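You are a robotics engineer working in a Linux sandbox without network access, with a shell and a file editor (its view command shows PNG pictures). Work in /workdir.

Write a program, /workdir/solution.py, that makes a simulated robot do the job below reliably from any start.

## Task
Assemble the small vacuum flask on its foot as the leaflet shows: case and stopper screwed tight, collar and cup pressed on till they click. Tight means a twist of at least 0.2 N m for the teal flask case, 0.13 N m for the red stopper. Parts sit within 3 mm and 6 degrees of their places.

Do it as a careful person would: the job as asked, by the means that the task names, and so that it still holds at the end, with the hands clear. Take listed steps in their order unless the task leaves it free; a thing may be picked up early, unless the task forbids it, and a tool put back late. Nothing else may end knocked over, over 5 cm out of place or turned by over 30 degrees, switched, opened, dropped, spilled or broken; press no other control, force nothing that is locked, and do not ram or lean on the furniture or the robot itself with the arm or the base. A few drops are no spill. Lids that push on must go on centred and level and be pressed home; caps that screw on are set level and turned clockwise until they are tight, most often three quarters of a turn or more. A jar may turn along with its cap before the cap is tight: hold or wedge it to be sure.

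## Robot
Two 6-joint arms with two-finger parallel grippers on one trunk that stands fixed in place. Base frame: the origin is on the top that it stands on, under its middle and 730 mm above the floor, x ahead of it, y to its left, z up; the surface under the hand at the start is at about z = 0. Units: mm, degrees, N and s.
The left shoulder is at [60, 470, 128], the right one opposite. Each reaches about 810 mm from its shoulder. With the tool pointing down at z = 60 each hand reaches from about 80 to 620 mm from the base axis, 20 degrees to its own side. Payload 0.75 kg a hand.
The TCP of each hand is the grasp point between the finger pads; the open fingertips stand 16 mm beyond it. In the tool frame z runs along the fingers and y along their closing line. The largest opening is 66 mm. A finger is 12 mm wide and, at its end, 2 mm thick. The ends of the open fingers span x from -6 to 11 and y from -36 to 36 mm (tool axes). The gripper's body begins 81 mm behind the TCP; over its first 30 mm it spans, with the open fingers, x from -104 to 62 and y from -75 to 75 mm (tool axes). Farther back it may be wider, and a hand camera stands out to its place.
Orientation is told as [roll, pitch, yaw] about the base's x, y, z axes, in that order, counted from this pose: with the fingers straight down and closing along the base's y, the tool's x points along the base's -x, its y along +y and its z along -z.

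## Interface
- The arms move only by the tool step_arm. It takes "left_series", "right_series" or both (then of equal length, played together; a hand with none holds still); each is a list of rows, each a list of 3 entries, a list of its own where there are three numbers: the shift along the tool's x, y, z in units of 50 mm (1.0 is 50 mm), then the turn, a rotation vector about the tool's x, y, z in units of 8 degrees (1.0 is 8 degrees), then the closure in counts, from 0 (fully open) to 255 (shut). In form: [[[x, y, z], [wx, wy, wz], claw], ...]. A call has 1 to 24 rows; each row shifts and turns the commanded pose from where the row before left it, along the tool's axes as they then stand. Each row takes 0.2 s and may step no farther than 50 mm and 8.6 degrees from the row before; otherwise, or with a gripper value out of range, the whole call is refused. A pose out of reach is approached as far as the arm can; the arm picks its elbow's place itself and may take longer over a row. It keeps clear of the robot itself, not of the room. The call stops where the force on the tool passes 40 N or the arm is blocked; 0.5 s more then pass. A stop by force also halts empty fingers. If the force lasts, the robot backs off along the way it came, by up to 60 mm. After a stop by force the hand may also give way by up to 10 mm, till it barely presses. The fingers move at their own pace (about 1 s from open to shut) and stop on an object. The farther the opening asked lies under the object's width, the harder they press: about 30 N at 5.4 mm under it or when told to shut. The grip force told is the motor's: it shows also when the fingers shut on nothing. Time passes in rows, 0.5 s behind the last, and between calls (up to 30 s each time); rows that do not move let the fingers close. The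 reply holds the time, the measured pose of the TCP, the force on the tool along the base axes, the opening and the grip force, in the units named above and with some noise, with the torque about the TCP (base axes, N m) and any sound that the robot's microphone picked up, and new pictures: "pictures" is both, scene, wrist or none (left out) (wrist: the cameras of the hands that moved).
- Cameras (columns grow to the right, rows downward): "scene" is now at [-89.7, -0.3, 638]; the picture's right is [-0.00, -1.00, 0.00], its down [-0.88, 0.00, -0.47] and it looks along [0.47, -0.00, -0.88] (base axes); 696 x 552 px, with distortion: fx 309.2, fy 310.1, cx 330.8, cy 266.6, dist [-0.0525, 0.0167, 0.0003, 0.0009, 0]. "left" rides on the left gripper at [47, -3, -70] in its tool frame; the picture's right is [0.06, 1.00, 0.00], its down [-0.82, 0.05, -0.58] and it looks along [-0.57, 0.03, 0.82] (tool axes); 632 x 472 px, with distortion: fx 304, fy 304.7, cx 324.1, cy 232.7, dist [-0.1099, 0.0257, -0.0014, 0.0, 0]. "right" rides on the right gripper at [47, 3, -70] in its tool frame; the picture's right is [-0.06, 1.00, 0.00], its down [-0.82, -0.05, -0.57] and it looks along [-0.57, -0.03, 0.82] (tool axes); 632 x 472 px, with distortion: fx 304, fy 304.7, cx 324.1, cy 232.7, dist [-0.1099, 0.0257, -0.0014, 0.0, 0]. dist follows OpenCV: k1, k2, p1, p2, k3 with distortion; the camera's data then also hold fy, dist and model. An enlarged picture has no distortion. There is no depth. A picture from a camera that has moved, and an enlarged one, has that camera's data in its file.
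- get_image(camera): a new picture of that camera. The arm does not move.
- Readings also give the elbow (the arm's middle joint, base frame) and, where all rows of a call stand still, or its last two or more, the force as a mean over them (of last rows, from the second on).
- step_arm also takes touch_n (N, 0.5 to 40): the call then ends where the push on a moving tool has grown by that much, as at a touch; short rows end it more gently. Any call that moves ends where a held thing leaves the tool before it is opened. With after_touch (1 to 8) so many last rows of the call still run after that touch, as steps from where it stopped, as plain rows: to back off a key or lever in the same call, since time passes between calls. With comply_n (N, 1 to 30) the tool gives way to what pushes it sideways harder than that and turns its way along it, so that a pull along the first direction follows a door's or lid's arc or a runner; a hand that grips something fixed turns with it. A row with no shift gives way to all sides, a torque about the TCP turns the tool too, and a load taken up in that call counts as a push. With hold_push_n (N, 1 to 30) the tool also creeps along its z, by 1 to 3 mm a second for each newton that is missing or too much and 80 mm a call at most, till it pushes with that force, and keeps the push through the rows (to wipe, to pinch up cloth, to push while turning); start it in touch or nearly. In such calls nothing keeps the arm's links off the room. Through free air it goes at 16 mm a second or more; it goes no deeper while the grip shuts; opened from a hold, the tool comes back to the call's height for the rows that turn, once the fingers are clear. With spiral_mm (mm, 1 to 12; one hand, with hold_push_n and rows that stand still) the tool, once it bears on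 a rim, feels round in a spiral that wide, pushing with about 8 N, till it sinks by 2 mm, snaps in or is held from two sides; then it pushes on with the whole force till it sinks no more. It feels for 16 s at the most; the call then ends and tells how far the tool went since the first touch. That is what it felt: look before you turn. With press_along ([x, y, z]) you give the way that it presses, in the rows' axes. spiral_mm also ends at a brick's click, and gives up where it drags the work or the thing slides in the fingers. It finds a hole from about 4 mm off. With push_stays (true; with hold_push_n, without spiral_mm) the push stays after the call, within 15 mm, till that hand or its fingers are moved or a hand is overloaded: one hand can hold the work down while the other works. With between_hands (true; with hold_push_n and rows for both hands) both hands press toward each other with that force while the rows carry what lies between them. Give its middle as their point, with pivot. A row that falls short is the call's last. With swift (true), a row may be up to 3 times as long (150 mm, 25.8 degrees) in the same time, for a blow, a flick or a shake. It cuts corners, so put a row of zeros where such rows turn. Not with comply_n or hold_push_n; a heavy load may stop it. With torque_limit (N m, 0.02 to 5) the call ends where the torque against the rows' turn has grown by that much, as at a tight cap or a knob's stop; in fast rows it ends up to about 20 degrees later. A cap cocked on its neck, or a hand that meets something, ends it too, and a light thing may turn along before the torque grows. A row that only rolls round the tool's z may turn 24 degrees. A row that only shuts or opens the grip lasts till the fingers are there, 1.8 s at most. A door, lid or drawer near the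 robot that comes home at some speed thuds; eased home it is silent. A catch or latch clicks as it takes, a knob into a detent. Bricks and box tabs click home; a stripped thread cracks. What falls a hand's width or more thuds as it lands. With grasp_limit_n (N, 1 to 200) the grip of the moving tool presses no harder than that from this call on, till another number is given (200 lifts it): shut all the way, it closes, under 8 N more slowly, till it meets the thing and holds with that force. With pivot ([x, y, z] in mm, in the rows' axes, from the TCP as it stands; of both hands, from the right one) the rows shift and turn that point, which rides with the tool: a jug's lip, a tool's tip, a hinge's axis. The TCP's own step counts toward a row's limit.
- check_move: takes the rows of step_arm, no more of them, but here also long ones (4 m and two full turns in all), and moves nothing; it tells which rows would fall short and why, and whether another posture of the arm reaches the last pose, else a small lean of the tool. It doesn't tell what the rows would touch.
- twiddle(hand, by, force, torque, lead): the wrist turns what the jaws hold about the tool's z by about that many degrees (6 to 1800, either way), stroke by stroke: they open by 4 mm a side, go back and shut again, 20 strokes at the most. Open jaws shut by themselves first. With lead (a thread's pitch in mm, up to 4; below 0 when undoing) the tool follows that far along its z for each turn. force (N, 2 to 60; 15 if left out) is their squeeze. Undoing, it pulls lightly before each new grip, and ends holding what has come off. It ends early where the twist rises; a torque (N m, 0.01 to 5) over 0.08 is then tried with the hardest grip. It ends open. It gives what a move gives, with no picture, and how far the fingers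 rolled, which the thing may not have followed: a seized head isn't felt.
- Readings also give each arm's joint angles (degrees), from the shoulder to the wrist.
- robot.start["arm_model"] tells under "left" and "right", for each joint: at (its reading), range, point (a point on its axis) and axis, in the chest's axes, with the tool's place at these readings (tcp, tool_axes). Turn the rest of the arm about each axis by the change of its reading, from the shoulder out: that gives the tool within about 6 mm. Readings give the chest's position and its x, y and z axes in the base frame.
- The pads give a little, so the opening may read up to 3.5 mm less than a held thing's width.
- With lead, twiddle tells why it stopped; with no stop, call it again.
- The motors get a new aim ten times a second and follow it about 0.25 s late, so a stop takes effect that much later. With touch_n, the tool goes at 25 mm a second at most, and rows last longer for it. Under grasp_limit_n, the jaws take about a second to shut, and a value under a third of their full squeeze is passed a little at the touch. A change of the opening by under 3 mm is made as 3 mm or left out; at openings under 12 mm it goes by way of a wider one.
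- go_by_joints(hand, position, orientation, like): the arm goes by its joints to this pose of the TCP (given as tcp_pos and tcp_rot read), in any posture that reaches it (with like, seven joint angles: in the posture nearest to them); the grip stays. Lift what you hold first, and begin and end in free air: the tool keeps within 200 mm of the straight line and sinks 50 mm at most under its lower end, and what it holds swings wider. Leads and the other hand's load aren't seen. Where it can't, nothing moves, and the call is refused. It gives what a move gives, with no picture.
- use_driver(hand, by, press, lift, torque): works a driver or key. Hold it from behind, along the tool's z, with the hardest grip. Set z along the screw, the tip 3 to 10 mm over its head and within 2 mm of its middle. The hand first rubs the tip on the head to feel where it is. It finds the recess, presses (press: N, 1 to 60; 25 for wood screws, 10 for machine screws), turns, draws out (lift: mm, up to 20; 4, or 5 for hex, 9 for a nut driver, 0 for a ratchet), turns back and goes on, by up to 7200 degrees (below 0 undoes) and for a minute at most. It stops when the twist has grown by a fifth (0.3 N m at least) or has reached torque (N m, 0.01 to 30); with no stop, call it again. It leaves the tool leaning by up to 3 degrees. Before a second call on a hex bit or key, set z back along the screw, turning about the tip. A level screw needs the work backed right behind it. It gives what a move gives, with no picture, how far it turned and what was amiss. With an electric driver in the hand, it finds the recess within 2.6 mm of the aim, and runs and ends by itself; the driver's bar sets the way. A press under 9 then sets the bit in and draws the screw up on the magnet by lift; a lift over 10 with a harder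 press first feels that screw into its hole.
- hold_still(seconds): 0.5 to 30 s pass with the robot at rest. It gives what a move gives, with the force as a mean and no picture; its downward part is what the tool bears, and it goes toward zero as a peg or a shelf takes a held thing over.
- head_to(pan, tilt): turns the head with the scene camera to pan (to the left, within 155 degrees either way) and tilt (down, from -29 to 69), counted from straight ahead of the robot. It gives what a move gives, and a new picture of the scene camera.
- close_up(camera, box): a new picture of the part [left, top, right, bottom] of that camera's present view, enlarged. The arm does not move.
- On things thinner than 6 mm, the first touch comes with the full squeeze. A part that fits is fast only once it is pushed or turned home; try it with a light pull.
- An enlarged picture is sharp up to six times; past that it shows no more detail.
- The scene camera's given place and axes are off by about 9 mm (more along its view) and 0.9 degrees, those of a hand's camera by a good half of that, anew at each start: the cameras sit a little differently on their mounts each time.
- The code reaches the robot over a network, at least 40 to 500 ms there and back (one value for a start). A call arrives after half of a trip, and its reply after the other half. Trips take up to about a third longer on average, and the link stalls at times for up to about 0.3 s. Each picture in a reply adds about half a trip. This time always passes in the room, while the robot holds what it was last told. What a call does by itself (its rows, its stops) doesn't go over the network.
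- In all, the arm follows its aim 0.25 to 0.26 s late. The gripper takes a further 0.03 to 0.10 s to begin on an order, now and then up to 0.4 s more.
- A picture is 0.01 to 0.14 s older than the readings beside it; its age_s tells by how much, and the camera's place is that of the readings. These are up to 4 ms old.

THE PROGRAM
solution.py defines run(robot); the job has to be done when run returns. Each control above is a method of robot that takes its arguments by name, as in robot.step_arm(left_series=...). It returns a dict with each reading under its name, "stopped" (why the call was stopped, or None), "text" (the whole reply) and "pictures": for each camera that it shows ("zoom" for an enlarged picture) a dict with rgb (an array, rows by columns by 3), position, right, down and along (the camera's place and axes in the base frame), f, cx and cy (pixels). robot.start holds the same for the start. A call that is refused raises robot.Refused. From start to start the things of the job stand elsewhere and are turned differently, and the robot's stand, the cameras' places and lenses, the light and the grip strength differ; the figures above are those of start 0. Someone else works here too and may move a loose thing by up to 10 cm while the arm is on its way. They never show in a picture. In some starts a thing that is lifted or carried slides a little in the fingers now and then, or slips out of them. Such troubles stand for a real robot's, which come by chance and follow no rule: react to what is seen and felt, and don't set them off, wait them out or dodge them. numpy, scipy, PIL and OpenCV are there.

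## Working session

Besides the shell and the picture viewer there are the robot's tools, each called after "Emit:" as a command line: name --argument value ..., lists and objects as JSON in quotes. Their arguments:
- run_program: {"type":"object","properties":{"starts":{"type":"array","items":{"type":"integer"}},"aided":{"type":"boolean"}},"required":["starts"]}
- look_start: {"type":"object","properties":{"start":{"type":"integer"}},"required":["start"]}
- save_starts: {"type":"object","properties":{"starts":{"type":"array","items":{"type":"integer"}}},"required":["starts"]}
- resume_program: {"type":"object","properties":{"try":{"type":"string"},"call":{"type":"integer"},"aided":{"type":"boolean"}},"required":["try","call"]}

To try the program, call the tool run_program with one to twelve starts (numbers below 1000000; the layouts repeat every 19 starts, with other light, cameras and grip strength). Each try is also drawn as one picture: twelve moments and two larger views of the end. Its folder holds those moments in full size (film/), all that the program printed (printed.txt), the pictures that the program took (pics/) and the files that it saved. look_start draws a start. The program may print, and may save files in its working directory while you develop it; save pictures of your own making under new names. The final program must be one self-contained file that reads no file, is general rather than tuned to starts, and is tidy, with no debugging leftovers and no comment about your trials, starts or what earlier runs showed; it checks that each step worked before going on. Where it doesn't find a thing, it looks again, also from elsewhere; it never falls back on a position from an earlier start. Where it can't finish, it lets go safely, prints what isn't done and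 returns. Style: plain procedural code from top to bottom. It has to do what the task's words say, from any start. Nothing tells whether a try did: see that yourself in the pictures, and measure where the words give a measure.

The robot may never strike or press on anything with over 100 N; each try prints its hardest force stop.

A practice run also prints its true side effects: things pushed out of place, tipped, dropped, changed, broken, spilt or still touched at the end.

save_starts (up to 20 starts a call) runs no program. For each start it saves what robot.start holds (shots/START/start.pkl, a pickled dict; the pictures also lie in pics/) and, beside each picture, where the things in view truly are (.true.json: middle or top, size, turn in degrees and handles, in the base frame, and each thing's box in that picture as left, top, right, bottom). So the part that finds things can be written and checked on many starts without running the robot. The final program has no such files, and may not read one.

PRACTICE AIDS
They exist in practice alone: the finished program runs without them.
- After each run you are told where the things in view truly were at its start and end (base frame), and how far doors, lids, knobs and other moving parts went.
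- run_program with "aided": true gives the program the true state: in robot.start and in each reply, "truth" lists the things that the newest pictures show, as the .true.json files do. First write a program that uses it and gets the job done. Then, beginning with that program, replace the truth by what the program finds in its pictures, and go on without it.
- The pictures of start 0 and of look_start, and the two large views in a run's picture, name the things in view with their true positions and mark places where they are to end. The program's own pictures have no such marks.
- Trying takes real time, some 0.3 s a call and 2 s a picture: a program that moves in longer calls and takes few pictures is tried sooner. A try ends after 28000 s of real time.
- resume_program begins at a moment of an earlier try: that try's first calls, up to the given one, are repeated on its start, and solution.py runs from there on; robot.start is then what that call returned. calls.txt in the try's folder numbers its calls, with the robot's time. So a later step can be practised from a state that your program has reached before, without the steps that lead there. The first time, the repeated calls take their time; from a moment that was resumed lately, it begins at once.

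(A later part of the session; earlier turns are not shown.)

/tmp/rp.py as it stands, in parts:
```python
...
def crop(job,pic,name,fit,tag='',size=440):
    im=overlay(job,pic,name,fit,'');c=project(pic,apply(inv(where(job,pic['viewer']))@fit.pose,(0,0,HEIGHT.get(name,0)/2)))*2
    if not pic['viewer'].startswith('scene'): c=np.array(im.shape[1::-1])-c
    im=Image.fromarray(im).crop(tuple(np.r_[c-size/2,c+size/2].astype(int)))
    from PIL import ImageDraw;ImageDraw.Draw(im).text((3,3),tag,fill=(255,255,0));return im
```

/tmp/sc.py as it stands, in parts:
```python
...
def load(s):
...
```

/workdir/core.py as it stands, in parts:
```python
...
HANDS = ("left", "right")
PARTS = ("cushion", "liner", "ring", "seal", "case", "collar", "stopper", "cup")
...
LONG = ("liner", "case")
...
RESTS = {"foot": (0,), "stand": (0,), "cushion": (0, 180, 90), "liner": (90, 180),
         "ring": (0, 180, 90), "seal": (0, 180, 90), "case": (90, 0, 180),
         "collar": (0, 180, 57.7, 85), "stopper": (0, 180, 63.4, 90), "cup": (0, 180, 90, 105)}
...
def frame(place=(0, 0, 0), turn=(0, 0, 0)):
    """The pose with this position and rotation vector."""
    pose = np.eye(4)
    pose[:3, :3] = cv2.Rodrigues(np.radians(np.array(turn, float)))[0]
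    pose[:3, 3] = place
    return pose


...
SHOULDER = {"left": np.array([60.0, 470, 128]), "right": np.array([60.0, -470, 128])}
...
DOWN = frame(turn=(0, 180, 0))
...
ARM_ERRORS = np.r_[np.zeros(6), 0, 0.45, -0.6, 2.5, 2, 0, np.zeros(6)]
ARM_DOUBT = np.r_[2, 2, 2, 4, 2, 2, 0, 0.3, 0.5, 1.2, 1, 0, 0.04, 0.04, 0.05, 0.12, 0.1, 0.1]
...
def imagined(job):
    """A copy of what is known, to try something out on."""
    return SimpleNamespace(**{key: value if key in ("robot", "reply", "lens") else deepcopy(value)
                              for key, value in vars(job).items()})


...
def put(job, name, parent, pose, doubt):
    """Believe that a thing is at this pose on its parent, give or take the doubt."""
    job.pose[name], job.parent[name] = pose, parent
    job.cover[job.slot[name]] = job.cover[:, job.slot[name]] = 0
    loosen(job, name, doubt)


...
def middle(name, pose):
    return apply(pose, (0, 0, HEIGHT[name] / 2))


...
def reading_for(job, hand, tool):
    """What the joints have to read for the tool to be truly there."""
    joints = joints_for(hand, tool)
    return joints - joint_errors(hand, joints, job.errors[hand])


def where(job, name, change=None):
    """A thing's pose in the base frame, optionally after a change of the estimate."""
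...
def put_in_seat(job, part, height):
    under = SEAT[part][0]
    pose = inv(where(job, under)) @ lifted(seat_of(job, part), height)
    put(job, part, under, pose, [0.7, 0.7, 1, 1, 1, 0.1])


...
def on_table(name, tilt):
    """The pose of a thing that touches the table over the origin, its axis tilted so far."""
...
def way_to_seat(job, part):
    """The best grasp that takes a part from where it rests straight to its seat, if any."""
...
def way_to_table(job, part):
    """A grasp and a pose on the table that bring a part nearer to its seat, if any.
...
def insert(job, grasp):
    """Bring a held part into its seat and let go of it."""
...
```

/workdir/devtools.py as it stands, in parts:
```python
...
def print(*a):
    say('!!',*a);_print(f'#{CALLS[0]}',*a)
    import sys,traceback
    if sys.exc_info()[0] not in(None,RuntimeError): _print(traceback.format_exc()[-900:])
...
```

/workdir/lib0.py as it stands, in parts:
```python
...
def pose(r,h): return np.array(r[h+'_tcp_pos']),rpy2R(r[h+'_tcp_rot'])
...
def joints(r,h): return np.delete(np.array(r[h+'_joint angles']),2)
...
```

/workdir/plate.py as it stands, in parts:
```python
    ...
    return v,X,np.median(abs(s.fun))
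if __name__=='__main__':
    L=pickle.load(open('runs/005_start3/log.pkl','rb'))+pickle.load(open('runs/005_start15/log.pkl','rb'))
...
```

```bash
cd /workdir && sed -n 1700,2180p solution.py
```

```text
    """Learn how the camera sits on a hand from where it sees the open fingers."""
    viewer, best = hand + " camera", (0.6, None)
    picture = job.lens[hand] = photograph(job, hand)
    for shift in product((-5, 5), (-4, 4), (-8, 0, 8)):
        trial = imagined(job)
        put_camera(trial, hand, picture, shift)
        fit = match(trial, picture, hand)
        if fit.share > best[0]:
            loosen(trial, viewer, [30, 30, 30, 0, 0, 0])
            absorb(trial, fit)
            best = fit.share, trial
    require(best[1], f"the {hand} camera did not make out the fingers")
    vars(job).update(vars(best[1]))


def calibrate(job, hand):
    """Learn an arm's errors by viewing the plate from postures that differ much."""
    visited, seen = [], []

    def novelty(tool):
        joints = reading_for(job, hand, tool)
        return min([norm((joints - other) * [3, 3, 3, 1, 1, 0.5]) for other in visited], default=0)

    doubt_arm(job, hand)
    set_jaws(job, hand, 66)
    for nearest in (330, 200, 200, 200, 200, 200):
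        for distance in range(nearest, 400, 40):
            views = views_of(job, hand, middle("foot", where(job, "foot")), distance)
            if views:
                travel(job, hand, max(views, key=novelty))
                if not visited:
                    find_fingers(job, hand)
                seen += observe(job, hand, ["foot"])
                visited.append(job.joints[hand])
                break
    park(job, hand)
    require(len(seen) > 3, f"the {hand} camera did not make out the plate")
    job.calibrated.append(hand)


def showing(job, hand, tool, name):
    """How much of a thing's upper end the hand's camera would see from a pose of the tool."""
    viewer = hand + " camera"
    trial = copy(job)
    trial.joints = {**job.joints, hand: reading_for(job, hand, tool)}
    points, _ = visible_edges(trial, viewer, name)
    points = points[points[:, 2] > HEIGHT[name] - 25]
    pose = inv(where(trial, viewer)) @ where(trial, name)
    return in_picture(job.lens[hand], pose, points, 15).sum()


def peek(job, hand, tool, name):
    """Go to a pose near this one from which the camera sees a thing past the hand's load."""
    room = surroundings(job, hand)
    best = 0, None
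    for shift in product(range(-90, 91, 30), range(-90, 91, 30), (15, 40, 70)):
        view = frame(shift) @ tool
        worth = np.exp(-norm(shift) / 150)
        if worth * 250 > best[0] and awkwardness(job, hand, view, room, 8) < np.inf:
            worth *= showing(job, hand, view, name)
            if worth > best[0]:
                best = worth, view
    if best[1] is not None:
        travel(job, hand, best[1])


# ---------------------------------------------------------------- taking and placing

def disbelieve(job, part):
    """Have a loose part searched for anew, with less credit for where it seemed to be."""
    if not on_stack(job, part, where(job, part)):
        job.vacant.append(last_place(job, part))
        forget(job, part)


def hover(job, grasp):
    """Bring the open fingers up to a part, looking at it twice on the way."""
    hand, part = grasp.hand, grasp.part

    def look():
        before = where(job, part)
        if not observe(job, hand, [part]):
            disbelieve(job, part)
            raise RuntimeError(f"the {part} is not where it was")
        require(norm(gap(before, where(job, part))[3:]) < 15, f"the {part} is turned otherwise")

    job.grasp = grasp
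    set_jaws(job, hand, grasp.opening)
    travel(job, hand, backed(hand, tool_for(job, grasp), grasp.back))
    loosen(job, part, [2, 2, 0, 0, 0, 1])
    look()
    settle(job, hand, backed(hand, tool_for(job, grasp), grasp.back - 22), within=2.5)
    look()


def approach(job, grasp):
    """Bring the open fingers round a part."""
    hover(job, grasp)
    close_in(job, grasp.hand, tool_for(job, grasp))


def take_hold(job, grasp):
    """Close the fingers on a part where it rests."""
    hand, part = grasp.hand, grasp.part
    approach(job, grasp)
    set_jaws(job, hand, 0, grasp_limit_n=SQUEEZE[part])
    job.held_width = job.opening[hand]
    require(-max(4, 0.3 * grasp.width) < job.held_width - grasp.width < 3.5,
            f"the fingers missed the {part}")
    held = inv(where(job, hand)) @ where(job, part)
    held[1, 3] -= (inv(where(job, hand)) @ tool_for(job, grasp))[1, 3]
    put(job, part, hand, held, [0.5, 0.5, 0.4, 1, 1, 1.5])
    observe(job, hand, [part])


def pick(job, grasp):
    """Take a part from where it rests and lift it."""
    hand, part = grasp.hand, grasp.part
    up = rise(job, part, where(job, part))
    take_hold(job, grasp)
    slide_to(job, hand, lifted(where(job, hand), up))
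    require(observe(job, hand, [part]), f"the {part} sits badly in the fingers")


def release(job, hand, opening):
    """Let go of what a hand holds, and draw the fingers back from it."""
    part = load_of(job, hand)
    if part and push(job, hand) > 5:
        take_aim(job, hand)
    if part:
        put(job, part, None, where(job, part), [1, 1, 1, 1.5, 1.5, 0.1])
    set_jaws(job, hand, opening)
    if part in LONG and tilt_of(where(job, part)) < 30:
        # Drawn straight back, a finger that brushed it or its handle would tip it.
        slide_to(job, hand, lifted(where(job, hand), 25), 6)
    slide_to(job, hand, backed(hand, where(job, hand), 45))


def turn_at(job, grasp, goal):
    """The turn about its axis with which the held part is best set down at a goal, if any."""
    hand, part = grasp.hand, grasp.part
    room = room_at(job, hand, part, goal)
    room.opening = grasp.opening
    return best_turn(job, hand, goal, free_turns(job, part), inv(job.pose[part]), room, 45,
                     rise(job, part, goal))[1]


def lower(job, hand, part, goal, height, within):
    """Lower a held part to this height over a goal, or till it bears. Gives the height left."""
    descend(job, hand, job.pose[part][:3, 3], lifted(goal, height)[:3, 3], within,
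            goal[2, 3] + SEAT[part][2] + 3)
    return where(job, part)[2, 3] - goal[2, 3]


def set_down(job, grasp, place):
    """Lower a held part onto the table, and leave it there to be found anew."""
    observe(job, grasp.hand, [grasp.part])
    lower(job, grasp.hand, grasp.part, place, 0, 10)
    release(job, grasp.hand, grasp.opening)
    park(job, grasp.hand)
    lose(job, grasp.part)


def drag(job, grasp, place):
    """Draw a part along the table, where it can't fall."""
    shift = (place - where(job, grasp.part))[:3, 3]
    take_hold(job, grasp)
    slide_to(job, grasp.hand, frame(shift + [0, 0, 2]) @ where(job, grasp.hand), 6)
    set_down(job, grasp, place)


def topple(job, grasp):
    """Tip a part that stands on its edge over, so that it lies the right way up."""
    hand, part = grasp.hand, grasp.part
    approach(job, grasp)
    shift = -(HEIGHT[part] + 14) * where(job, part)[:3, 2]
    slide_to(job, hand, frame(shift) @ where(job, hand), 4)
    slide_to(job, hand, lifted(where(job, hand), 30))
    lose(job, part)


def lay_out(job, grasp, *wished):
    """Set a held part down on the table: as wished, or else as well as the hand can."""
    hand, part = grasp.hand, grasp.part
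    tilts = {"liner": (90, 80, 100, 70, 110),
             "case": (90, 0, 80, 100, 70, 110)}.get(part, (0, *ON_EDGE, 180, 30))
    others = (islice(spare_places(job, hand, part, tilt), 64) for tilt in tilts)
    for place in chain(wished, *others):
        turn = turn_at(job, grasp, lifted(place, 4))
        if turn is not None:
            tool = spun(place, turn) @ inv(job.pose[part])
            travel(job, hand, lifted(tool, 30))
            set_down(job, grasp, place)
            return
    raise RuntimeError(f"there is no place to put the {part} down")


def insert(job, grasp):
    """Bring a held part into its seat and let go of it."""
    hand, part = grasp.hand, grasp.part
    _, _, loose, free = SEAT[part]

    def best_side():
        turn = turn_at(job, grasp, seat_of(job, part))
        require(turn is not None, f"the {part} can't be brought to its seat as it is held")
        return turn

    def tool(height):
        return lifted(spun(seat_of(job, part), turn) @ inv(job.pose[part]), height)

    def look():
        seen = observe(job, hand, [part, "foot", *below[:2]])
        require(part in seen, f"the {part} sits badly in the fingers")
        return seen

    def down(height, within):
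        return lower(job, hand, part, seat_of(job, part), height, within)

    below = stacked(job)
    top = [*below, "foot"][0]
    for attempt in range(3):
        turn, held = best_side(), job.pose[part]
        peek(job, hand, tool(free + 5), top)
        require(len(look()) > 1, f"the {top} is not where it was")
        if angle(held[:3, 2], job.pose[part][:3, 2]) > 5:
            turn = best_side()
        travel(job, hand, tool(free + 20))
        settle(job, hand, tool(free + 13), job.pose[part][:3, 3], 2.5)
        down(free + 5, 1.2)
        look()
        if tilt_of(where(job, part)) > 2.5:
            settle(job, hand, tool(free + 8), job.pose[part][:3, 3], 2.5)
        down(free + 1.5, 0.8)
        within = 1 if part in LONG else 0.5
        centre(job, hand, job.pose[part][:3, 3], seat_of(job, part)[:3, 3], within)
        if part == "case" and down(110, 1.5) < 115:
            look()
            slide_to(job, hand, tool(35), 8)
            find_handle(job, look_closer(job, part), 12)
            slide_to(job, hand, tool(25), 4)
            look()
        # The finger inside the seal can meet the liner's rim before the seal is down.
        if down(loose - 1, 1.2) < loose + (7.5 + attempt if part == "seal" else 5.5):
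            if part == "case" and turn:
                print("The handle will not point the way that the leaflet shows.")
            release(job, hand, grasp.opening)
            inspect(job, hand, part, loose)
            return
        slide_to(job, hand, lifted(where(job, hand), rise(job, part, where(job, part))))
    raise RuntimeError(f"the {part} does not go into its seat")


def straighten(job, grasp):
    """Stand a leaning case upright; if it were lifted off, the foot might come along."""
    hand, part, loose = grasp.hand, grasp.part, SEAT[grasp.part][2]
    take_hold(job, grasp)
    pose, seat = where(job, part), seat_of(job, part)
    lean = Rotation.align_vectors([(0, 0, 1)], [pose[:3, 2]])[0].as_rotvec(degrees=True)
    goal = frame(lifted(seat, loose + 2)[:3, 3], lean) @ frame(-pose[:3, 3]) @ pose
    slide_to(job, hand, goal @ inv(job.pose[part]), 3)
    observe(job, hand, [part, "foot"])
    lower(job, hand, part, seat, loose - 1, 0.8)
    release(job, hand, grasp.opening)
    inspect(job, hand, part, loose)


def is_seated(job, part, height):
    """Whether a part is level, centred and no higher than this over its seat."""
    pose = where(job, part)
    x, y, z = (pose - seat_of(job, part))[:3, 3]
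    return np.hypot(x, y) < 2.5 and z < height + 3.8 and tilt_of(pose) < 4.5


def inspect(job, hand, part, height):
    """See that a part which was let go of rests in its seat, at about this height."""
    picture = photograph(job, hand)
    measure(job, picture, "foot")
    put_in_seat(job, part, height)
    if not track(job, picture, part, [3, 3, 4, 8, 8, 0]):
        require(seen_closely(job, part), f"the {part} is not in its seat")
    require(is_seated(job, part, height), f"the {part} sits askew")


# ---------------------------------------------------------------- making fast

# For the screwed parts: how deep the fingers reach down them, the jaws' opening, their
# squeeze, and the twist (N m) to end at.
SCREWED = {"case": (11, 62, 28, 0.3), "stopper": (9, 50, 20, 0.22)}
# How many catches have to have clicked in when a part is done.
CLICKS = {"collar": 1, "stopper": 1, "cup": 2}


def turn_down(job, hand, rows, pace, torque):
    """Turn what the fingers hold clockwise under a light push. True where the twist ended it."""
    for _ in range(0, rows, 20):
        steps = [np.array([0, 0, 0, 0, 0, pace])] * 20
        send_rows(job, hand, steps, hold_push_n=3, torque_limit=torque)
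        if job.reply["stopped"]:
            return "torque" in job.reply["stopped"]
    return False


def press(job, hand, force, **options):
    downward = (-where(job, hand)[2, :3]).tolist()
    send_rows(job, hand, [np.zeros(6)] * 10, hold_push_n=force, press_along=downward, **options)


def hold_collar(job, hand):
    """Grip the collar from the side and keep it down, as it would turn with the stopper."""
    approach(job, from_beside(job, hand, "collar", 11))
    set_jaws(job, hand, 0, grasp_limit_n=20)
    require(job.opening[hand] > 40, "the fingers missed the collar")
    press(job, hand, 3, push_stays=True)


def screw(job, grasp, squeeze, strokes, lowest=-np.inf):
    """Turn a part, stroke by stroke, till it is this low or its twist stops even a slow turn."""
    hand, part, clicks = grasp.hand, grasp.part, job.clicks
    torque, tight = SCREWED[part][3], False

    def tool():
        return spun(upright(part, where(job, part)), grasp.turn) @ grasp.tool

    hover(job, grasp)
    for _ in range(strokes):
        wound = np.r_[job.joints[hand][:5], -160 * JOINT_SIGN[hand][5]]
        follow(job, hand, joint_path(hand, job.joints[hand], wound, 35))
        loosen(job, part, [0.5, 0.5, 3, 0.3, 0.3, 0])
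        require(part in observe(job, hand, ["foot", part]), f"the {part} is not where it was")
        if upright(part, where(job, part))[2, 3] < SEAT[part][1] + lowest:
            break
        rolled = inv(tool()) @ where(job, hand)
        close_in(job, hand, spun(tool(), np.degrees(np.arctan2(rolled[1, 0], rolled[0, 0]))))
        set_jaws(job, hand, 0, grasp_limit_n=squeeze)
        require(job.opening[hand] > grasp.opening - 25, f"the fingers missed the {part}")
        tight = turn_down(job, hand, 60, 5, torque) and turn_down(job, hand, 20, 1, torque)
        take_aim(job, hand)
        set_jaws(job, hand, grasp.opening)
        # The fingers creep down as they turn, and must be clear before the wrist unwinds.
        slide_to(job, hand, lifted(where(job, hand), (tool() - where(job, hand))[2, 3] + 15))
        if tight or job.clicks < clicks:
            break
    slide_to(job, hand, backed(hand, where(job, hand), 30))
    require(job.clicks >= clicks, "the collar has sprung loose")
    return tight


def tighten(job, part):
    """Screw a part tight. The stopper is first run down lightly, so as not to cock the collar."""
    depth, opening, squeeze, _ = SCREWED[part]
    grasp = from_above(job, part, depth, opening, (0, 1.5, 3))
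    hand, helper = grasp.hand, other_hand(grasp.hand)
    if part == "stopper":
        screw(job, grasp, 11, 4, 1.5)
        park(job, hand)
        hold_collar(job, helper)
    require(screw(job, grasp, squeeze, 8), f"the {part} does not get tight")
    if part == "stopper":
        release(job, helper, 66)
    inspect(job, hand, part, 0)


def press_home(job, part):
    """Press on a part with both fingertips, harder and harder, till it clicks."""
    opening = 20 if part == "cup" else 42 if "stopper" in stacked(job) else 36
    grasp = from_above(job, part, -4, opening, (0, 10, -10, 20, -20))
    hand = grasp.hand
    approach(job, grasp)
    for force in (8, 16, 23, 30):
        if force < 20 or job.clicks < CLICKS[part]:
            press(job, hand, force)
    take_aim(job, hand)
    slide_to(job, hand, backed(hand, where(job, hand), 12))
    release(job, hand, 60)
    require(job.clicks >= CLICKS[part], f"the {part} did not click")
    inspect(job, hand, part, 0)
    park(job, hand)


# ---------------------------------------------------------------- the job

def mount(job, part):
    """Take one step toward having a part home on the stack, and note it when it is."""
    if not is_seated(job, part, SEAT[part][2]):
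        grasp = way_to_topple(job, part)
        if grasp is not None:
            topple(job, grasp)
            return
        grasp = way_to_seat(job, part)
        if grasp is None:
            grasp, place = way_to_table(job, part)
            if grasp is None:
                disbelieve(job, part)
                raise RuntimeError(f"the {part} can't be brought to its seat from how it lies")
            pick(job, grasp)
            lay_out(job, grasp, place)
            return
        place = way_to_drag(job, grasp)
        if place is not None:
            drag(job, grasp, place)
            return
        if part == "case" and on_stack(job, part, where(job, part)):
            straighten(job, grasp)
        else:
            pick(job, grasp)
            insert(job, grasp)
        park(job, grasp.hand)
    elif not seen_closely(job, part):
        lose(job, part)
        raise RuntimeError(f"the {part} is not in its seat")
    if job.clicks < CLICKS.get(part, 0):
        press_home(job, "collar" if part == "stopper" else part)
    if part in SCREWED:
        tighten(job, part)
    require(job.clicks >= CLICKS.get(part, 0), "the collar has sprung loose")
    job.done.append(part)
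    job.failed.clear()


def clear_hands(job):
    """Put down what is held, open what is shut, and take both hands out of the way."""
    for hand in HANDS:
        part = load_of(job, hand)
        if part:
            pose = where(job, part)
            if on_stack(job, part, pose):
                slide_to(job, hand, lifted(where(job, hand), rise(job, part, pose)))
            lay_out(job, job.grasp)
        elif job.claw[hand] == 255 and job.opening[hand] > 1:
            release(job, hand, job.opening[hand] + 12)
        park(job, hand)


def let_go(job):
    """As a last resort, lower what is still held till it bears, and open the fingers."""
    for hand in HANDS:
        with suppress(RuntimeError, job.robot.Refused):
            if load_of(job, hand):
                park(job, hand)
                for _ in range(100):
                    if push(job, hand) > 6:
                        break
                    sink(job, hand, 4)
                release(job, hand, 66)


def run(robot):
    job = new_job(robot)
    aim_head(job)
    for _ in range(60):
        try:
            clear_hands(job)
            if len(job.failed) > 14:
                break
            survey(job)
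            if len(job.done) == len(PARTS):
                print("The flask is assembled.")
                return
            if "foot" not in job.pose:
                hunt(job, "foot")
            for hand in HANDS:
                if hand not in job.calibrated:
                    calibrate(job, hand)
            part = PARTS[len(job.done)]
            if part not in job.pose:
                hunt(job, part)
            mount(job, part)
        except Exception as trouble:
            print(f"Trouble: {trouble}.")
            job.failed.append(job.grasp)
            if len(job.failed) % 4 == 0:
                job.calibrated.clear()
    let_go(job)
    print("Not done: " + ", ".join(PARTS[len(job.done):]) + ".")
```

```bash
cd /workdir && ls runs/077_start151 runs/077_start151/film | head -40; python3 - <<'E'
from PIL import Image, ImageDraw
ims=[]
for s in range(140,152):
    im=Image.open(f'runs/077_start{s}/film.png').convert('RGB').crop((170,610,470,880)).resize((400,360))
    ImageDraw.Draw(im).text((4,4),str(s),fill=(255,0,0))
    ims.append(im)
W=Image.new('RGB',(1600,1080))
for i,im in enumerate(ims): W.paste(im,((i%4)*400,(i//4)*360))
W.save('/tmp/ends077.png')
E
grep -n -i "left the tool\|thud\|heard" runs/077_start151/calls.txt | head -30; head -5 runs/077_start151/calls.txt
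for d in runs/*_start{14,33,52,71,90,109,128,147}; do echo $d; grep -h "Trouble\|assembled\|Not done" $d/printed.txt | cut -c1-140 | head -8; done
```

```text
runs/077_start151:
calls.txt
film
film.png
pics
printed.txt
solution.py

runs/077_start151/film:
00_0s.png
01_39s.png
02_94s.png
03_137s.png
04_190s.png
05_295s.png
06_410s.png
07_634s.png
08_744s.png
09_871s.png
10_1080s.png
11_1258s.png
1 1.2 s head_to
2 2.0 s go_by_joints
3 5.6 s step_arm
4 6.3 s go_by_joints
5 9.4 s step_arm
runs/*_start14
runs/011_start33
runs/050_start52
#88 Trouble: the liner is not where it was.
#598 The flask is assembled.
runs/056_start71
#651 The flask is assembled.
runs/059_start90
#520 Trouble: the left camera did not make out the plate.
#529 Trouble: the left camera did not make out the plate.
#538 Trouble: the left camera did not make out the plate.
#547 Trouble: the left camera did not make out the plate.
#556 Trouble: the left camera did not make out the plate.
#565 Trouble: the left camera did not make out the plate.
#574 Trouble: the left camera did not make out the plate.
#583 Trouble: the left camera did not make out the plate.
runs/060_start90
#50 Trouble: the cushion is not where it was.
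#669 The flask is assembled.
runs/062_start109
#592 The flask is assembled.
runs/075_start128
Trouble: the liner is not where it was.
Trouble: the collar slipped out of the fingers.
Trouble: the stopper slipped out of the fingers.
Trouble: the stopper is not where it was.
The flask is assembled.
runs/077_start147
Trouble: the ring is not where it was.
Trouble: the cup can't be brought to its seat from how it lies.
Trouble: the cup can't be brought to its seat from how it lies.
The flask is assembled.grep: runs/*_start14/printed.txt: No such file or directory
```

View /tmp/ends077.png

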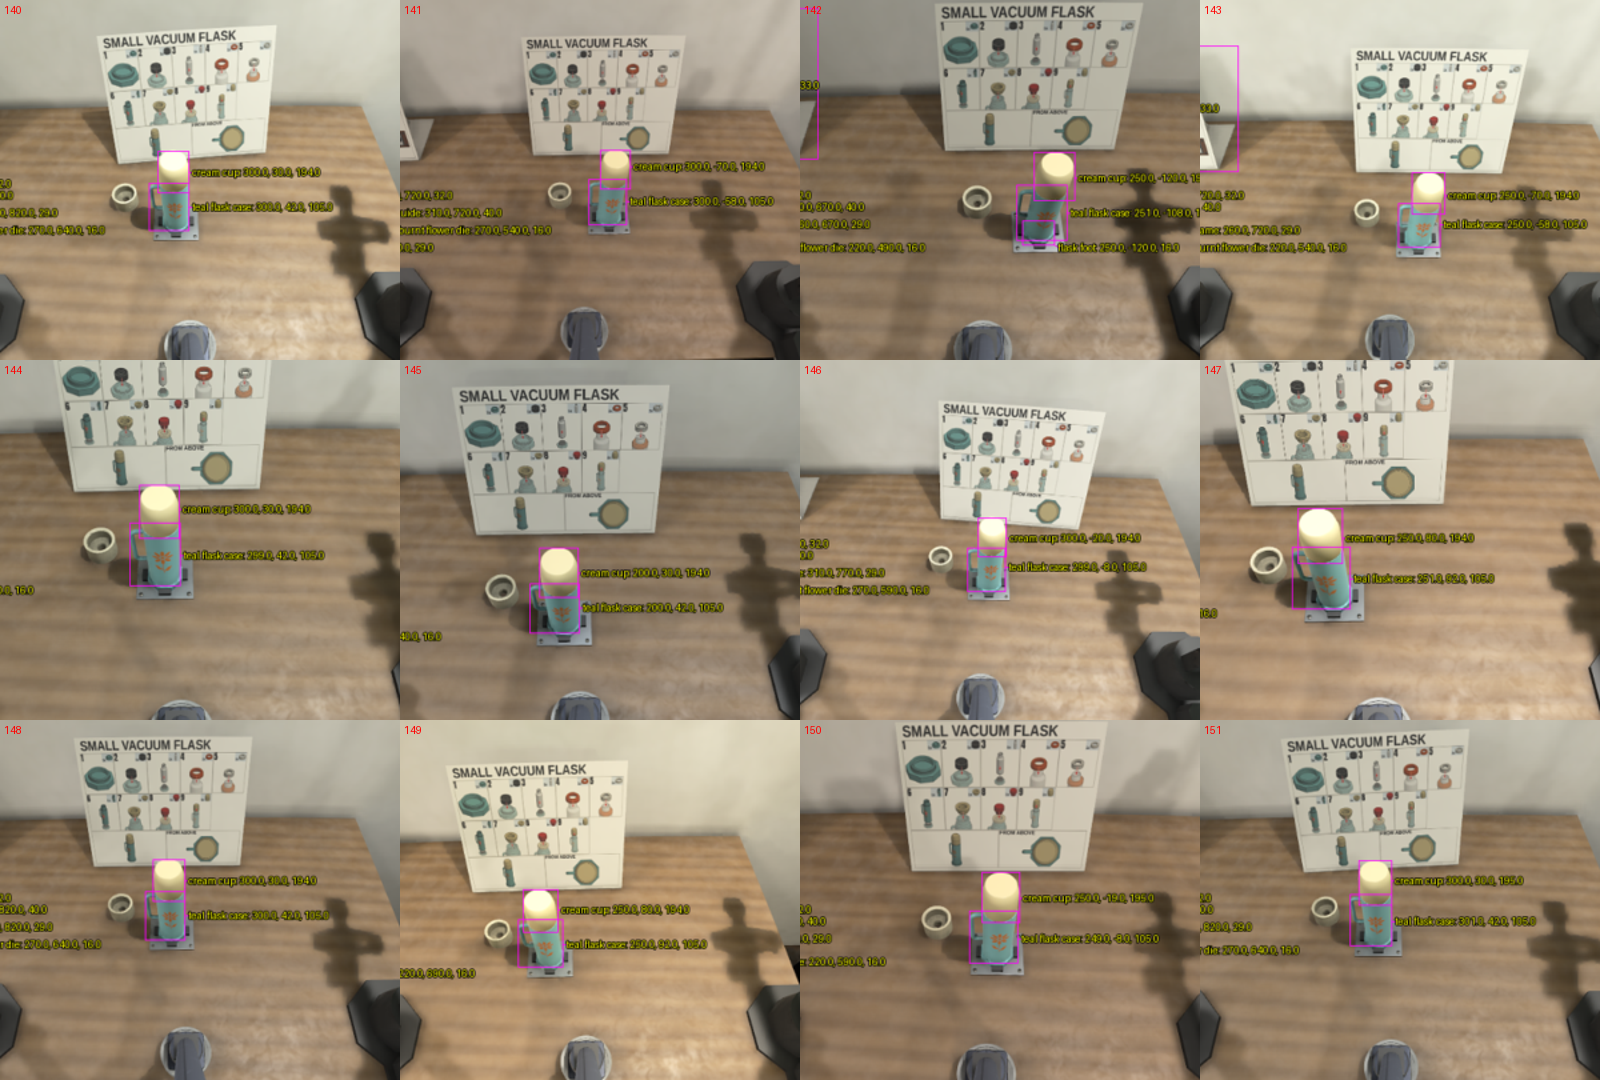

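View /workdir/runs/077_start147/film.png

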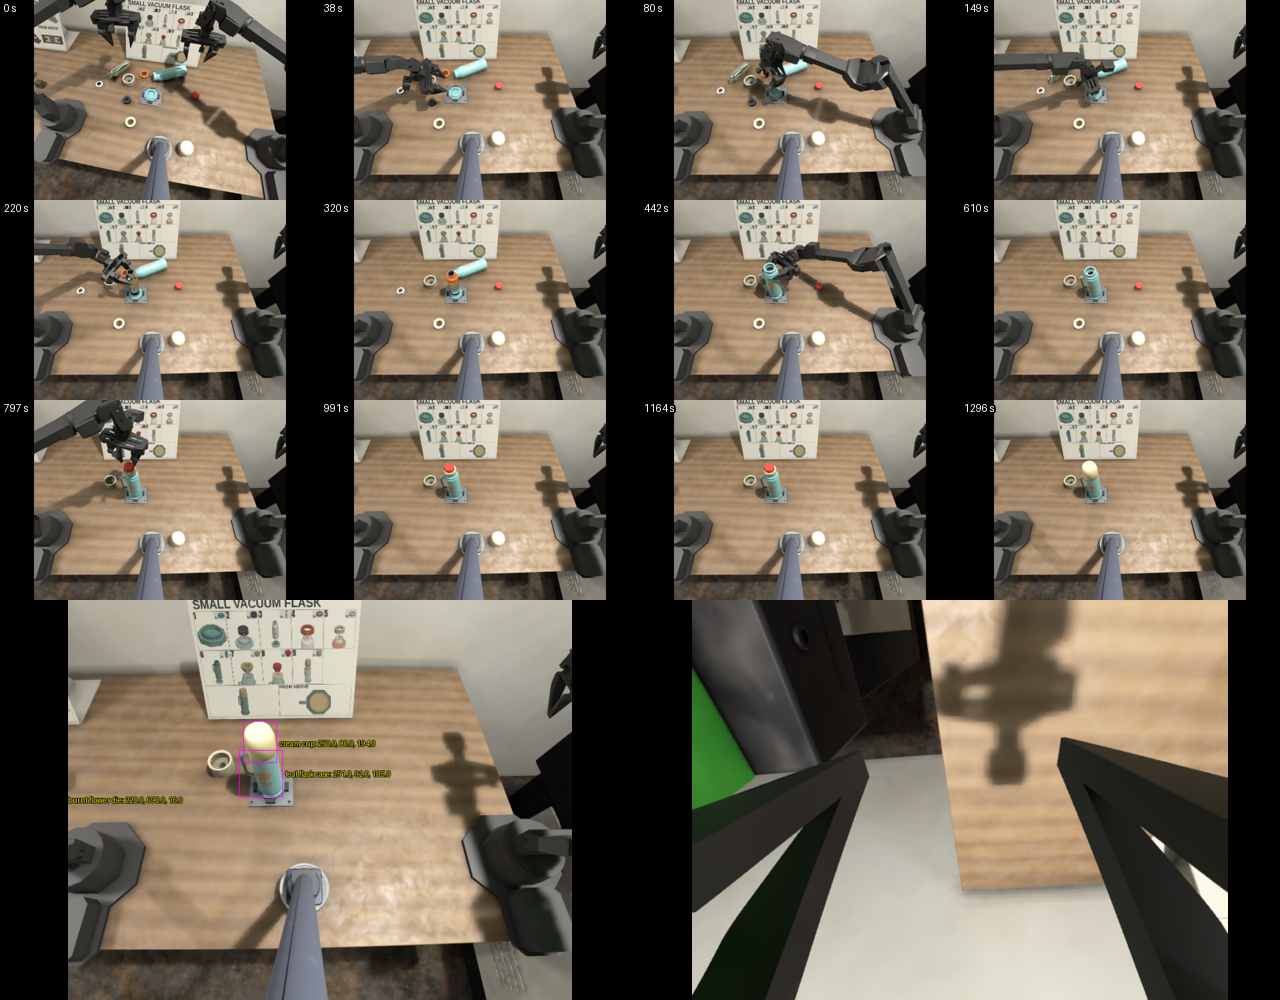

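```bash
cd /workdir && ls . dev shots | head -120; wc -l src/*; cat build.sh; sed -n 1,200p /tmp/ed.py; tail -130 runs/077_start147/calls.txt | head -60 | tr '\n' ';'
```

```text
.:
__pycache__
build.sh
core.py
dev
devtools.py
fing.py
lib0.py
meas.py
mkstate.py
mont.py
pics
plate.py
runs
shots
solution.py
src
start0
sysid.py
sysid2.py

dev:
base0.py
kin.py
recal.py
t1.py
t2.py
t3.py
t4.py
t5.py
t6.py
t7.py
vis0.py

shots:
0
1
10
11
12
13
14
15
16
17
18
2
3
4
5
6
7
8
9
  223 src/10_geometry.py
  207 src/20_estimate.py
  315 src/30_outline.py
  238 src/40_find.py
  193 src/50_motion.py
  373 src/60_plan.py
  216 src/70_look.py
  408 src/80_steps.py
 2173 total
#!/bin/sh
# usage: build.sh [extra files...]
cd /workdir; cat src/[0-9]*.py > core.py; cat core.py "$@" > solution.py; python3 -m py_compile solution.py
def sub(f,a,b,n=1):
    s=open('/workdir/src/'+f).read(); assert s.count(a)>=1,(f,a); assert n!=1 or s.count(a)==1,(f,a,s.count(a)); open('/workdir/src/'+f,'w').write(s.replace(a,b))
def between(f,a,b,new):
    s=open('/workdir/src/'+f).read(); i=s.index(a); j=s.index(b,i) if b else len(s); open('/workdir/src/'+f,'w').write(s[:i]+new+s[j:])
546 1013.3 s step_arm;547 1014.4 s step_arm;548 1017.4 s step_arm;549 1018.2 s step_arm;550 1021.9 s step_arm;551 1022.9 s step_arm;552 1027.8 s step_arm;553 1028.6 s step_arm;554 1037.9 s step_arm;555 1042.2 s close_up;556 1042.3 s close_up;557 1042.5 s close_up;558 1042.7 s close_up;559 1048.1 s step_arm;560 1050.6 s step_arm;561 1051.4 s step_arm;562 1054.5 s step_arm;563 1055.5 s step_arm;564 1059.5 s step_arm;565 1060.4 s step_arm;566 1067.6 s step_arm;567 1068.7 s step_arm;568 1071.7 s step_arm;569 1072.5 s step_arm;570 1076.2 s step_arm;571 1077.2 s step_arm;572 1082.0 s step_arm;573 1082.8 s step_arm;574 1091.7 s step_arm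;575 1095.5 s close_up;576 1095.7 s close_up;577 1095.8 s close_up;578 1096.0 s close_up;579 1101.6 s step_arm;580 1104.0 s step_arm;581 1104.9 s step_arm;582 1107.7 s step_arm;583 1108.7 s step_arm;584 1112.8 s step_arm;585 1113.6 s step_arm;586 1120.8 s step_arm;587 1121.9 s step_arm;588 1124.9 s step_arm;589 1125.7 s step_arm;590 1129.4 s step_arm;591 1130.4 s step_arm;592 1135.3 s step_arm;593 1136.1 s step_arm;594 1145.2 s step_arm;595 1146.3 s step_arm;596 1149.3 s step_arm;597 1150.1 s step_arm;598 1155.4 s step_arm;599 1156.5 s step_arm;600 1159.7 s step_arm;601 1160.5 s step_arm;602 1164.0 s step_arm;603 1165.0 s step_arm;604 1169.1 s step_arm;605 1169.9 s step_arm;
```

```bash
cd /workdir && ls -t /tmp/*.py dev/*.py | head -20; f=$(ls -t /tmp/*.py | grep -v solution | head -1); echo $f; sed -n 1,70p $f
```

```text
dev/t7.py
/tmp/near3.py
/tmp/near2.py
/tmp/near.py
/tmp/solution_075.py
dev/t6.py
/tmp/state.py
dev/t5.py
dev/t4.py
/tmp/rev.py
dev/t3.py
dev/t2.py
/tmp/crop.py
dev/t1.py
/tmp/u6.py
dev/recal.py
/tmp/u5.py
/tmp/u4.py
/tmp/st.py
/tmp/t6.py
/tmp/near3.py
import sys,glob,pickle,time
sys.path.insert(0,'/workdir')
from core import *
from multiprocessing import Pool
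np.set_printoptions(precision=1,suppress=True,linewidth=160)
st=pickle.load(open('runs/070_start117/state357.pkl','rb'))
job0=SimpleNamespace(**st,robot=None,reply=None);foot=where(job0,'foot')[:3,3]
for n in('stopper','cup','collar'): forget(job0,n)
def one(a):
  part,tl,x,y=a;job=imagined(job0);out=[str(a)]
  if part in('stopper','cup'): put_in_seat(job,'collar',0)
  put(job,part,None,frame(foot*[1,1,0]+[x,y,0],(0,0,170))@on_table(part,tl),np.zeros(6))
  pose,others=where(job,part),other_things(job,part);centre,points=middle(part,pose),apply(pose,solid_points(part));R=[]
  for h in range(0,360,15):
    way=np.array([np.cos(np.radians(h)),np.sin(np.radians(h)),0])
    spare=[apart(points+l*way,others) for l in(0,20,40)]
    if min(spare)<min(spare[0]-2,35): continue
    for hand in HANDS:
        clear,touching=surroundings(job,hand),surroundings(job,hand,[part]);clear.opening=touching.opening=4
        place=frame(centre*[1,1,.8]-(RADIUS[part]+12)*way);best=(-9,)
        for tilt,side,turn in product((20,35,50,60,70),range(0,360,15),range(0,360,30)):
            tool=place@spun(leaning(tilt,side),turn)@frame(-PAD);c=[]
            for t,room in((tool,clear),(frame(55*way)@tool,touching),(frame(28*way)@tool,touching),(tool@frame((0,0,-40)),clear)):
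                r=joints_for(hand,t)
                if (r<JOINT_LOW).any() or (r>JOINT_HIGH).any(): break
                c.append(clearance(hand,r,room))
                if c[-1]<best[0]: break
            if len(c)==4 and min(c)>best[0]: best=min(c),tilt,side,turn,np.array(c)
        if len(best)>1: R.append((round(best[0],1),h,hand,round(spare[-1]),*best[1:]))
  return out+[' '.join(map(str,r)) for r in sorted(R,key=lambda r:-r[0])[:4]]
with Pool(2) as p:
    for r in p.map(one,[('collar',57.7,-61,9),('collar',0,-70,-15),('stopper',63.4,-60,0),('stopper',0,0,66),('cup',0,-80,0),('cup',0,0,88)]): print(*r,sep='\n   ')
```

```bash
cd /workdir && nproc; ls shots/14 shots/14/pics; python3 -c "
import json,glob
for f in glob.glob('shots/14/**/*scene*.true.json',recursive=True): print(json.dumps(json.load(open(f)))[:1800])"; ls runs/070_start117 | head -20
```

```text
2
shots/14:
pics
start.pkl

shots/14/pics:
000_left.json
000_left.png
000_left.true.json
000_right.json
000_right.png
000_right.true.json
000_scene.json
000_scene.png
000_scene.true.json
{"time_s": 0.0, "things": [{"name": "black liner cushion", "centre": [204.0, 194.0, 10.0], "size": [40.0, 40.0, 19.0], "yaw": 111.0, "tilt": 0, "foot_top_z": [0.0, 19.0], "box": [231, 223, 254, 246]}, {"name": "silvered glass liner", "centre": [379.0, 279.0, 24.0], "size": [47.0, 47.0, 151.0], "yaw": -127.0, "tilt": 90, "foot_top_z": [0.0, 47.0], "box": [180, 127, 241, 183]}, {"name": "orange shoulder ring", "centre": [376.0, 141.0, 7.0], "size": [51.0, 51.0, 13.0], "yaw": 163.0, "tilt": 0, "foot_top_z": [0.0, 13.0], "box": [267, 152, 293, 175]}, {"name": "white mouth seal", "centre": [274.0, 366.0, 6.0], "size": [38.0, 38.0, 11.0], "yaw": -103.0, "tilt": 0, "foot_top_z": [0.0, 11.0], "box": [154, 191, 174, 210]}, {"name":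 "teal flask case", "centre": [397.0, 9.0, 24.0], "size": [82.0, 59.0, 176.0], "yaw": -156.0, "tilt": 90, "foot_top_z": [-22.0, 70.0], "box": [301, 127, 392, 178]}, {"name": "cream pouring collar", "centre": [95.0, 147.0, 11.0], "size": [49.0, 48.0, 21.0], "yaw": -8.0, "tilt": 0, "foot_top_z": [0.0, 21.0], "box": [245, 275, 272, 302]}, {"name": "red stopper", "centre": [282.0, -140.0, 15.0], "size": [38.0, 38.0, 29.0], "yaw": 10.0, "tilt": 0, "foot_top_z": [0.0, 29.0], "box": [407, 195, 428, 216]}, {"name": "cream cup", "centre": [20.0, -106.0, 29.0], "size": [59.0, 59.0, 58.0], "yaw": -156.0, "tilt": 0, "foot_top_z": [0.0, 58.0], "box": [382, 320, 421, 359]}, {"name": "flask foot", "centre": [250.0, 80.0, 16.0], "size": [66.0, 66.0, 21.0], "yaw": -90.0, "tilt": 0, "foot_top_z": [5.0, 26.0], "box": [285, 200, 321, 233]}, {"name": "flask leaflet", "centre": [575.0, 62.0, 133.0], "size": [420.0, 193.0, 265.0], "yaw": -91.0, "tilt": 0, "foot_top_z": [0.0, 265.0], "box": [210, -26, 428, 133]}]}
calls.txt
dev.txt
film
film.png
m001_foot.jpg
m001_foot.pkl
m002_foot.jpg
m002_foot.pkl
m003_foot.jpg
m003_foot.pkl
m004_foot.jpg
m004_foot.pkl
m005_foot.jpg
m005_foot.pkl
m006_foot.jpg
m006_foot.pkl
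m007_foot.jpg
m007_foot.pkl
m008_foot.jpg
m008_foot.pkl
```

```bash
cd /workdir && cat > /tmp/margin.py <<'E'
import sys,glob,pickle,time,json
sys.path.insert(0,'/workdir')
from core import *
from multiprocessing import Pool
np.set_printoptions(precision=1,suppress=True,linewidth=160)
st=pickle.load(open('runs/070_start117/state357.pkl','rb'))
job0=SimpleNamespace(**st,robot=None,reply=None)
off=where(job0,'stand')[:3,3]-where(job0,'foot')[:3,3]
KEY=dict(cushion='cushion',liner='glass',ring='shoulder',seal='mouth',case='case',collar='collar',stopper='stopper',cup='cup',foot='foot',leaflet='flask leaflet')
def scene(lay,part,errs):
    job=imagined(job0); T=json.load(open(f'shots/{lay}/pics/000_scene.true.json'))['things']
    T={k:next((t for t in T if v in t['name']),None) for k,v in KEY.items()}
    z=np.zeros(6); job.failed=[]
    for h in HANDS:
        job.errors[h]=ARM_ERRORS+errs[h]; job.joints[h]=reading_for(job,h,frame((250,SHOULDER[h][1],280))@DOWN); job.opening[h]=60
    f=np.array(T['foot']['centre'])*[1,1,0]
    put(job,'foot',None,frame(f),z); put(job,'stand',None,frame(f+off*[1,1,0]),z)
    l=T['leaflet']
    job.leaflet=frame((*l['centre'][:2],0),(0,0,l['yaw']+90))@frame((-96,0,0)) if l else None
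    for p in PARTS:
        if PARTS.index(p)<PARTS.index(part): put_in_seat(job,p,0)
        elif T[p] is None: job.pose.pop(p,None); job.parent.pop(p,None)
        else:
            put(job,p,None,frame((*T[p]['centre'][:2],0),(0,0,T[p]['yaw']-90 if p in LONG else 0))@on_table(p,RESTS[p][0]),z)
    return job
def one(a):
    lay,part=a; rng=np.random.default_rng(lay); out=[]
    for k in range(N):
        errs={h:rng.normal(size=18)*ARM_DOUBT*np.r_[np.ones(12),np.zeros(6)] for h in HANDS}
        job=scene(lay,part,errs)
        if part not in job.pose: return a,'unseen',[]
        g=way_to_seat(job,part)
        out.append(round(g.cost,1) if g else ('T' if way_to_table(job,part)[0] else 'X'))
    return a,middle(part,where(job,part))[:2],out
if __name__=='__main__':
    N=int(sys.argv[1]); parts=sys.argv[2].split(','); lays=eval(sys.argv[3])
    with Pool(2) as p:
        for a,pl,out in p.imap(one,[(l,q) for l in lays for q in parts]):
            if len(lays)<3 or any(isinstance(o,str) or o>5 for o in out): print(a,pl,*out,flush=True)
E
export OMP_NUM_THREADS=1 OPENBLAS_NUM_THREADS=1; time python3 /tmp/margin.py 30 cup,collar '[14]'; time timeout 500 python3 /tmp/margin.py 6 cushion,ring,seal,collar,stopper,cup 'list(range(19))'
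```

```text
(14, 'cup') [  20. -106.] 4.3 2.9 2.8 2.7 2.4 2.5 2.6 2.8 2.6 2.5 2.8 2.6 2.7 3.1 2.6 2.7 2.7 2.6 2.8 2.7 2.7 2.8 3.1 2.7 2.9 2.9 2.9 2.7 2.8 2.8
(14, 'collar') [ 95. 147.] 1.3 1.3 1.3 1.2 1.4 1.4 1.3 1.3 1.3 1.3 1.3 1.2 1.2 1.4 1.3 1.4 1.3 1.1 1.3 1.5 1.1 1.2 1.2 1.3 1.3 1.3 1.3 1.3 1.3 1.3
real	0m19.211s
user	0m26.517s
sys	0m0.122s

real	8m20.012s
user	0m0.439s
sys	0m0.059s
```

```bash
cd /workdir && ls runs/077_start151/pics | grep png | wc -l; python3 - <<'E'
import json,glob,os
from PIL import Image, ImageDraw
fs=sorted(glob.glob('runs/077_start151/pics/*.png'))
print([os.path.basename(f) for f in fs][:400:12])
print(open(fs[50].replace('.png','.json')).read()[:600])
E
awk '$2>285 && $2<630' runs/077_start151/calls.txt | grep -v step_arm | tr '\n' ';'
```

```text
206
['000_left.png', '026_left.png', '067_zoom.png', '122_zoom.png', '171_zoom.png', '226_left.png', '261_left.png', '292_zoom.png', '332_left.png', '365_zoom.png', '390_right.png', '443_left.png', '489_zoom.png', '572_zoom.png', '632_zoom.png', '688_left.png', '786_zoom.png', '837_zoom.png']
{"position": [217.4, 143.0, 103.2], "right": [0.8837, -0.4679, -0.0013], "down": [-0.3391, -0.6425, 0.6871], "along": [-0.3224, -0.6069, -0.7265], "f": 304.0, "cx": 324.1, "cy": 232.7, "fy": 304.7, "dist": [-0.1099, 0.0257, -0.0014, 0.0, 0], "model": "radial", "age_s": 0.027}
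187 288.9 s close_up;188 289.0 s close_up;189 289.1 s close_up;190 289.1 s close_up;204 315.7 s go_by_joints;206 319.2 s close_up;207 319.2 s close_up;208 319.3 s close_up;209 319.4 s close_up;210 321.1 s close_up;228 350.5 s go_by_joints;230 353.8 s close_up;231 353.9 s close_up;232 353.9 s close_up;233 354.0 s close_up;234 355.9 s close_up;248 381.0 s go_by_joints;251 389.4 s close_up;252 389.5 s close_up;253 389.6 s close_up;254 389.7 s close_up;255 391.5 s close_up;285 440.6 s close_up;286 440.7 s close_up;287 440.8 s close_up;288 440.9 s close_up;289 442.4 s close_up;301 459.8 s close_up;302 459.9 s close_up;303 460.0 s close_up;304 460.1 s close_up;305 461.8 s close_up;320 488.8 s go_by_joints;322 491.7 s close_up;323 491.8 s close_up;324 491.8 s close_up;325 491.9 s close_up;326 493.4 s close_up;394 617.5 s go_by_joints;399 625.2 s close_up;400 625.3 s close_up;401 625.4 s close_up;402 625.5 s close_up;
```

```bash
cd /workdir && python3 - <<'E'
import json,glob,os
from PIL import Image, ImageDraw
fs=[f for f in sorted(glob.glob('runs/077_start151/pics/*.png')) if 215<=int(os.path.basename(f)[:3])<=445]
# keep hand pictures and the single close-ups
keep=[]
for i,f in enumerate(fs):
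    j=json.load(open(f.replace('.png','.json')))
    if 'zoom' not in f or j['f']>1150: keep.append(f)
print(len(keep))
W=Image.new('RGB',(8*220,((len(keep)+7)//8)*165))
for i,f in enumerate(keep):
    im=Image.open(f).convert('RGB').resize((220,165)); ImageDraw.Draw(im).text((3,3),os.path.basename(f)[:-4],fill=(255,255,0)); W.paste(im,((i%8)*220,(i//8)*165))
W.save('/tmp/seal151.png')
E
```

```text
44
```

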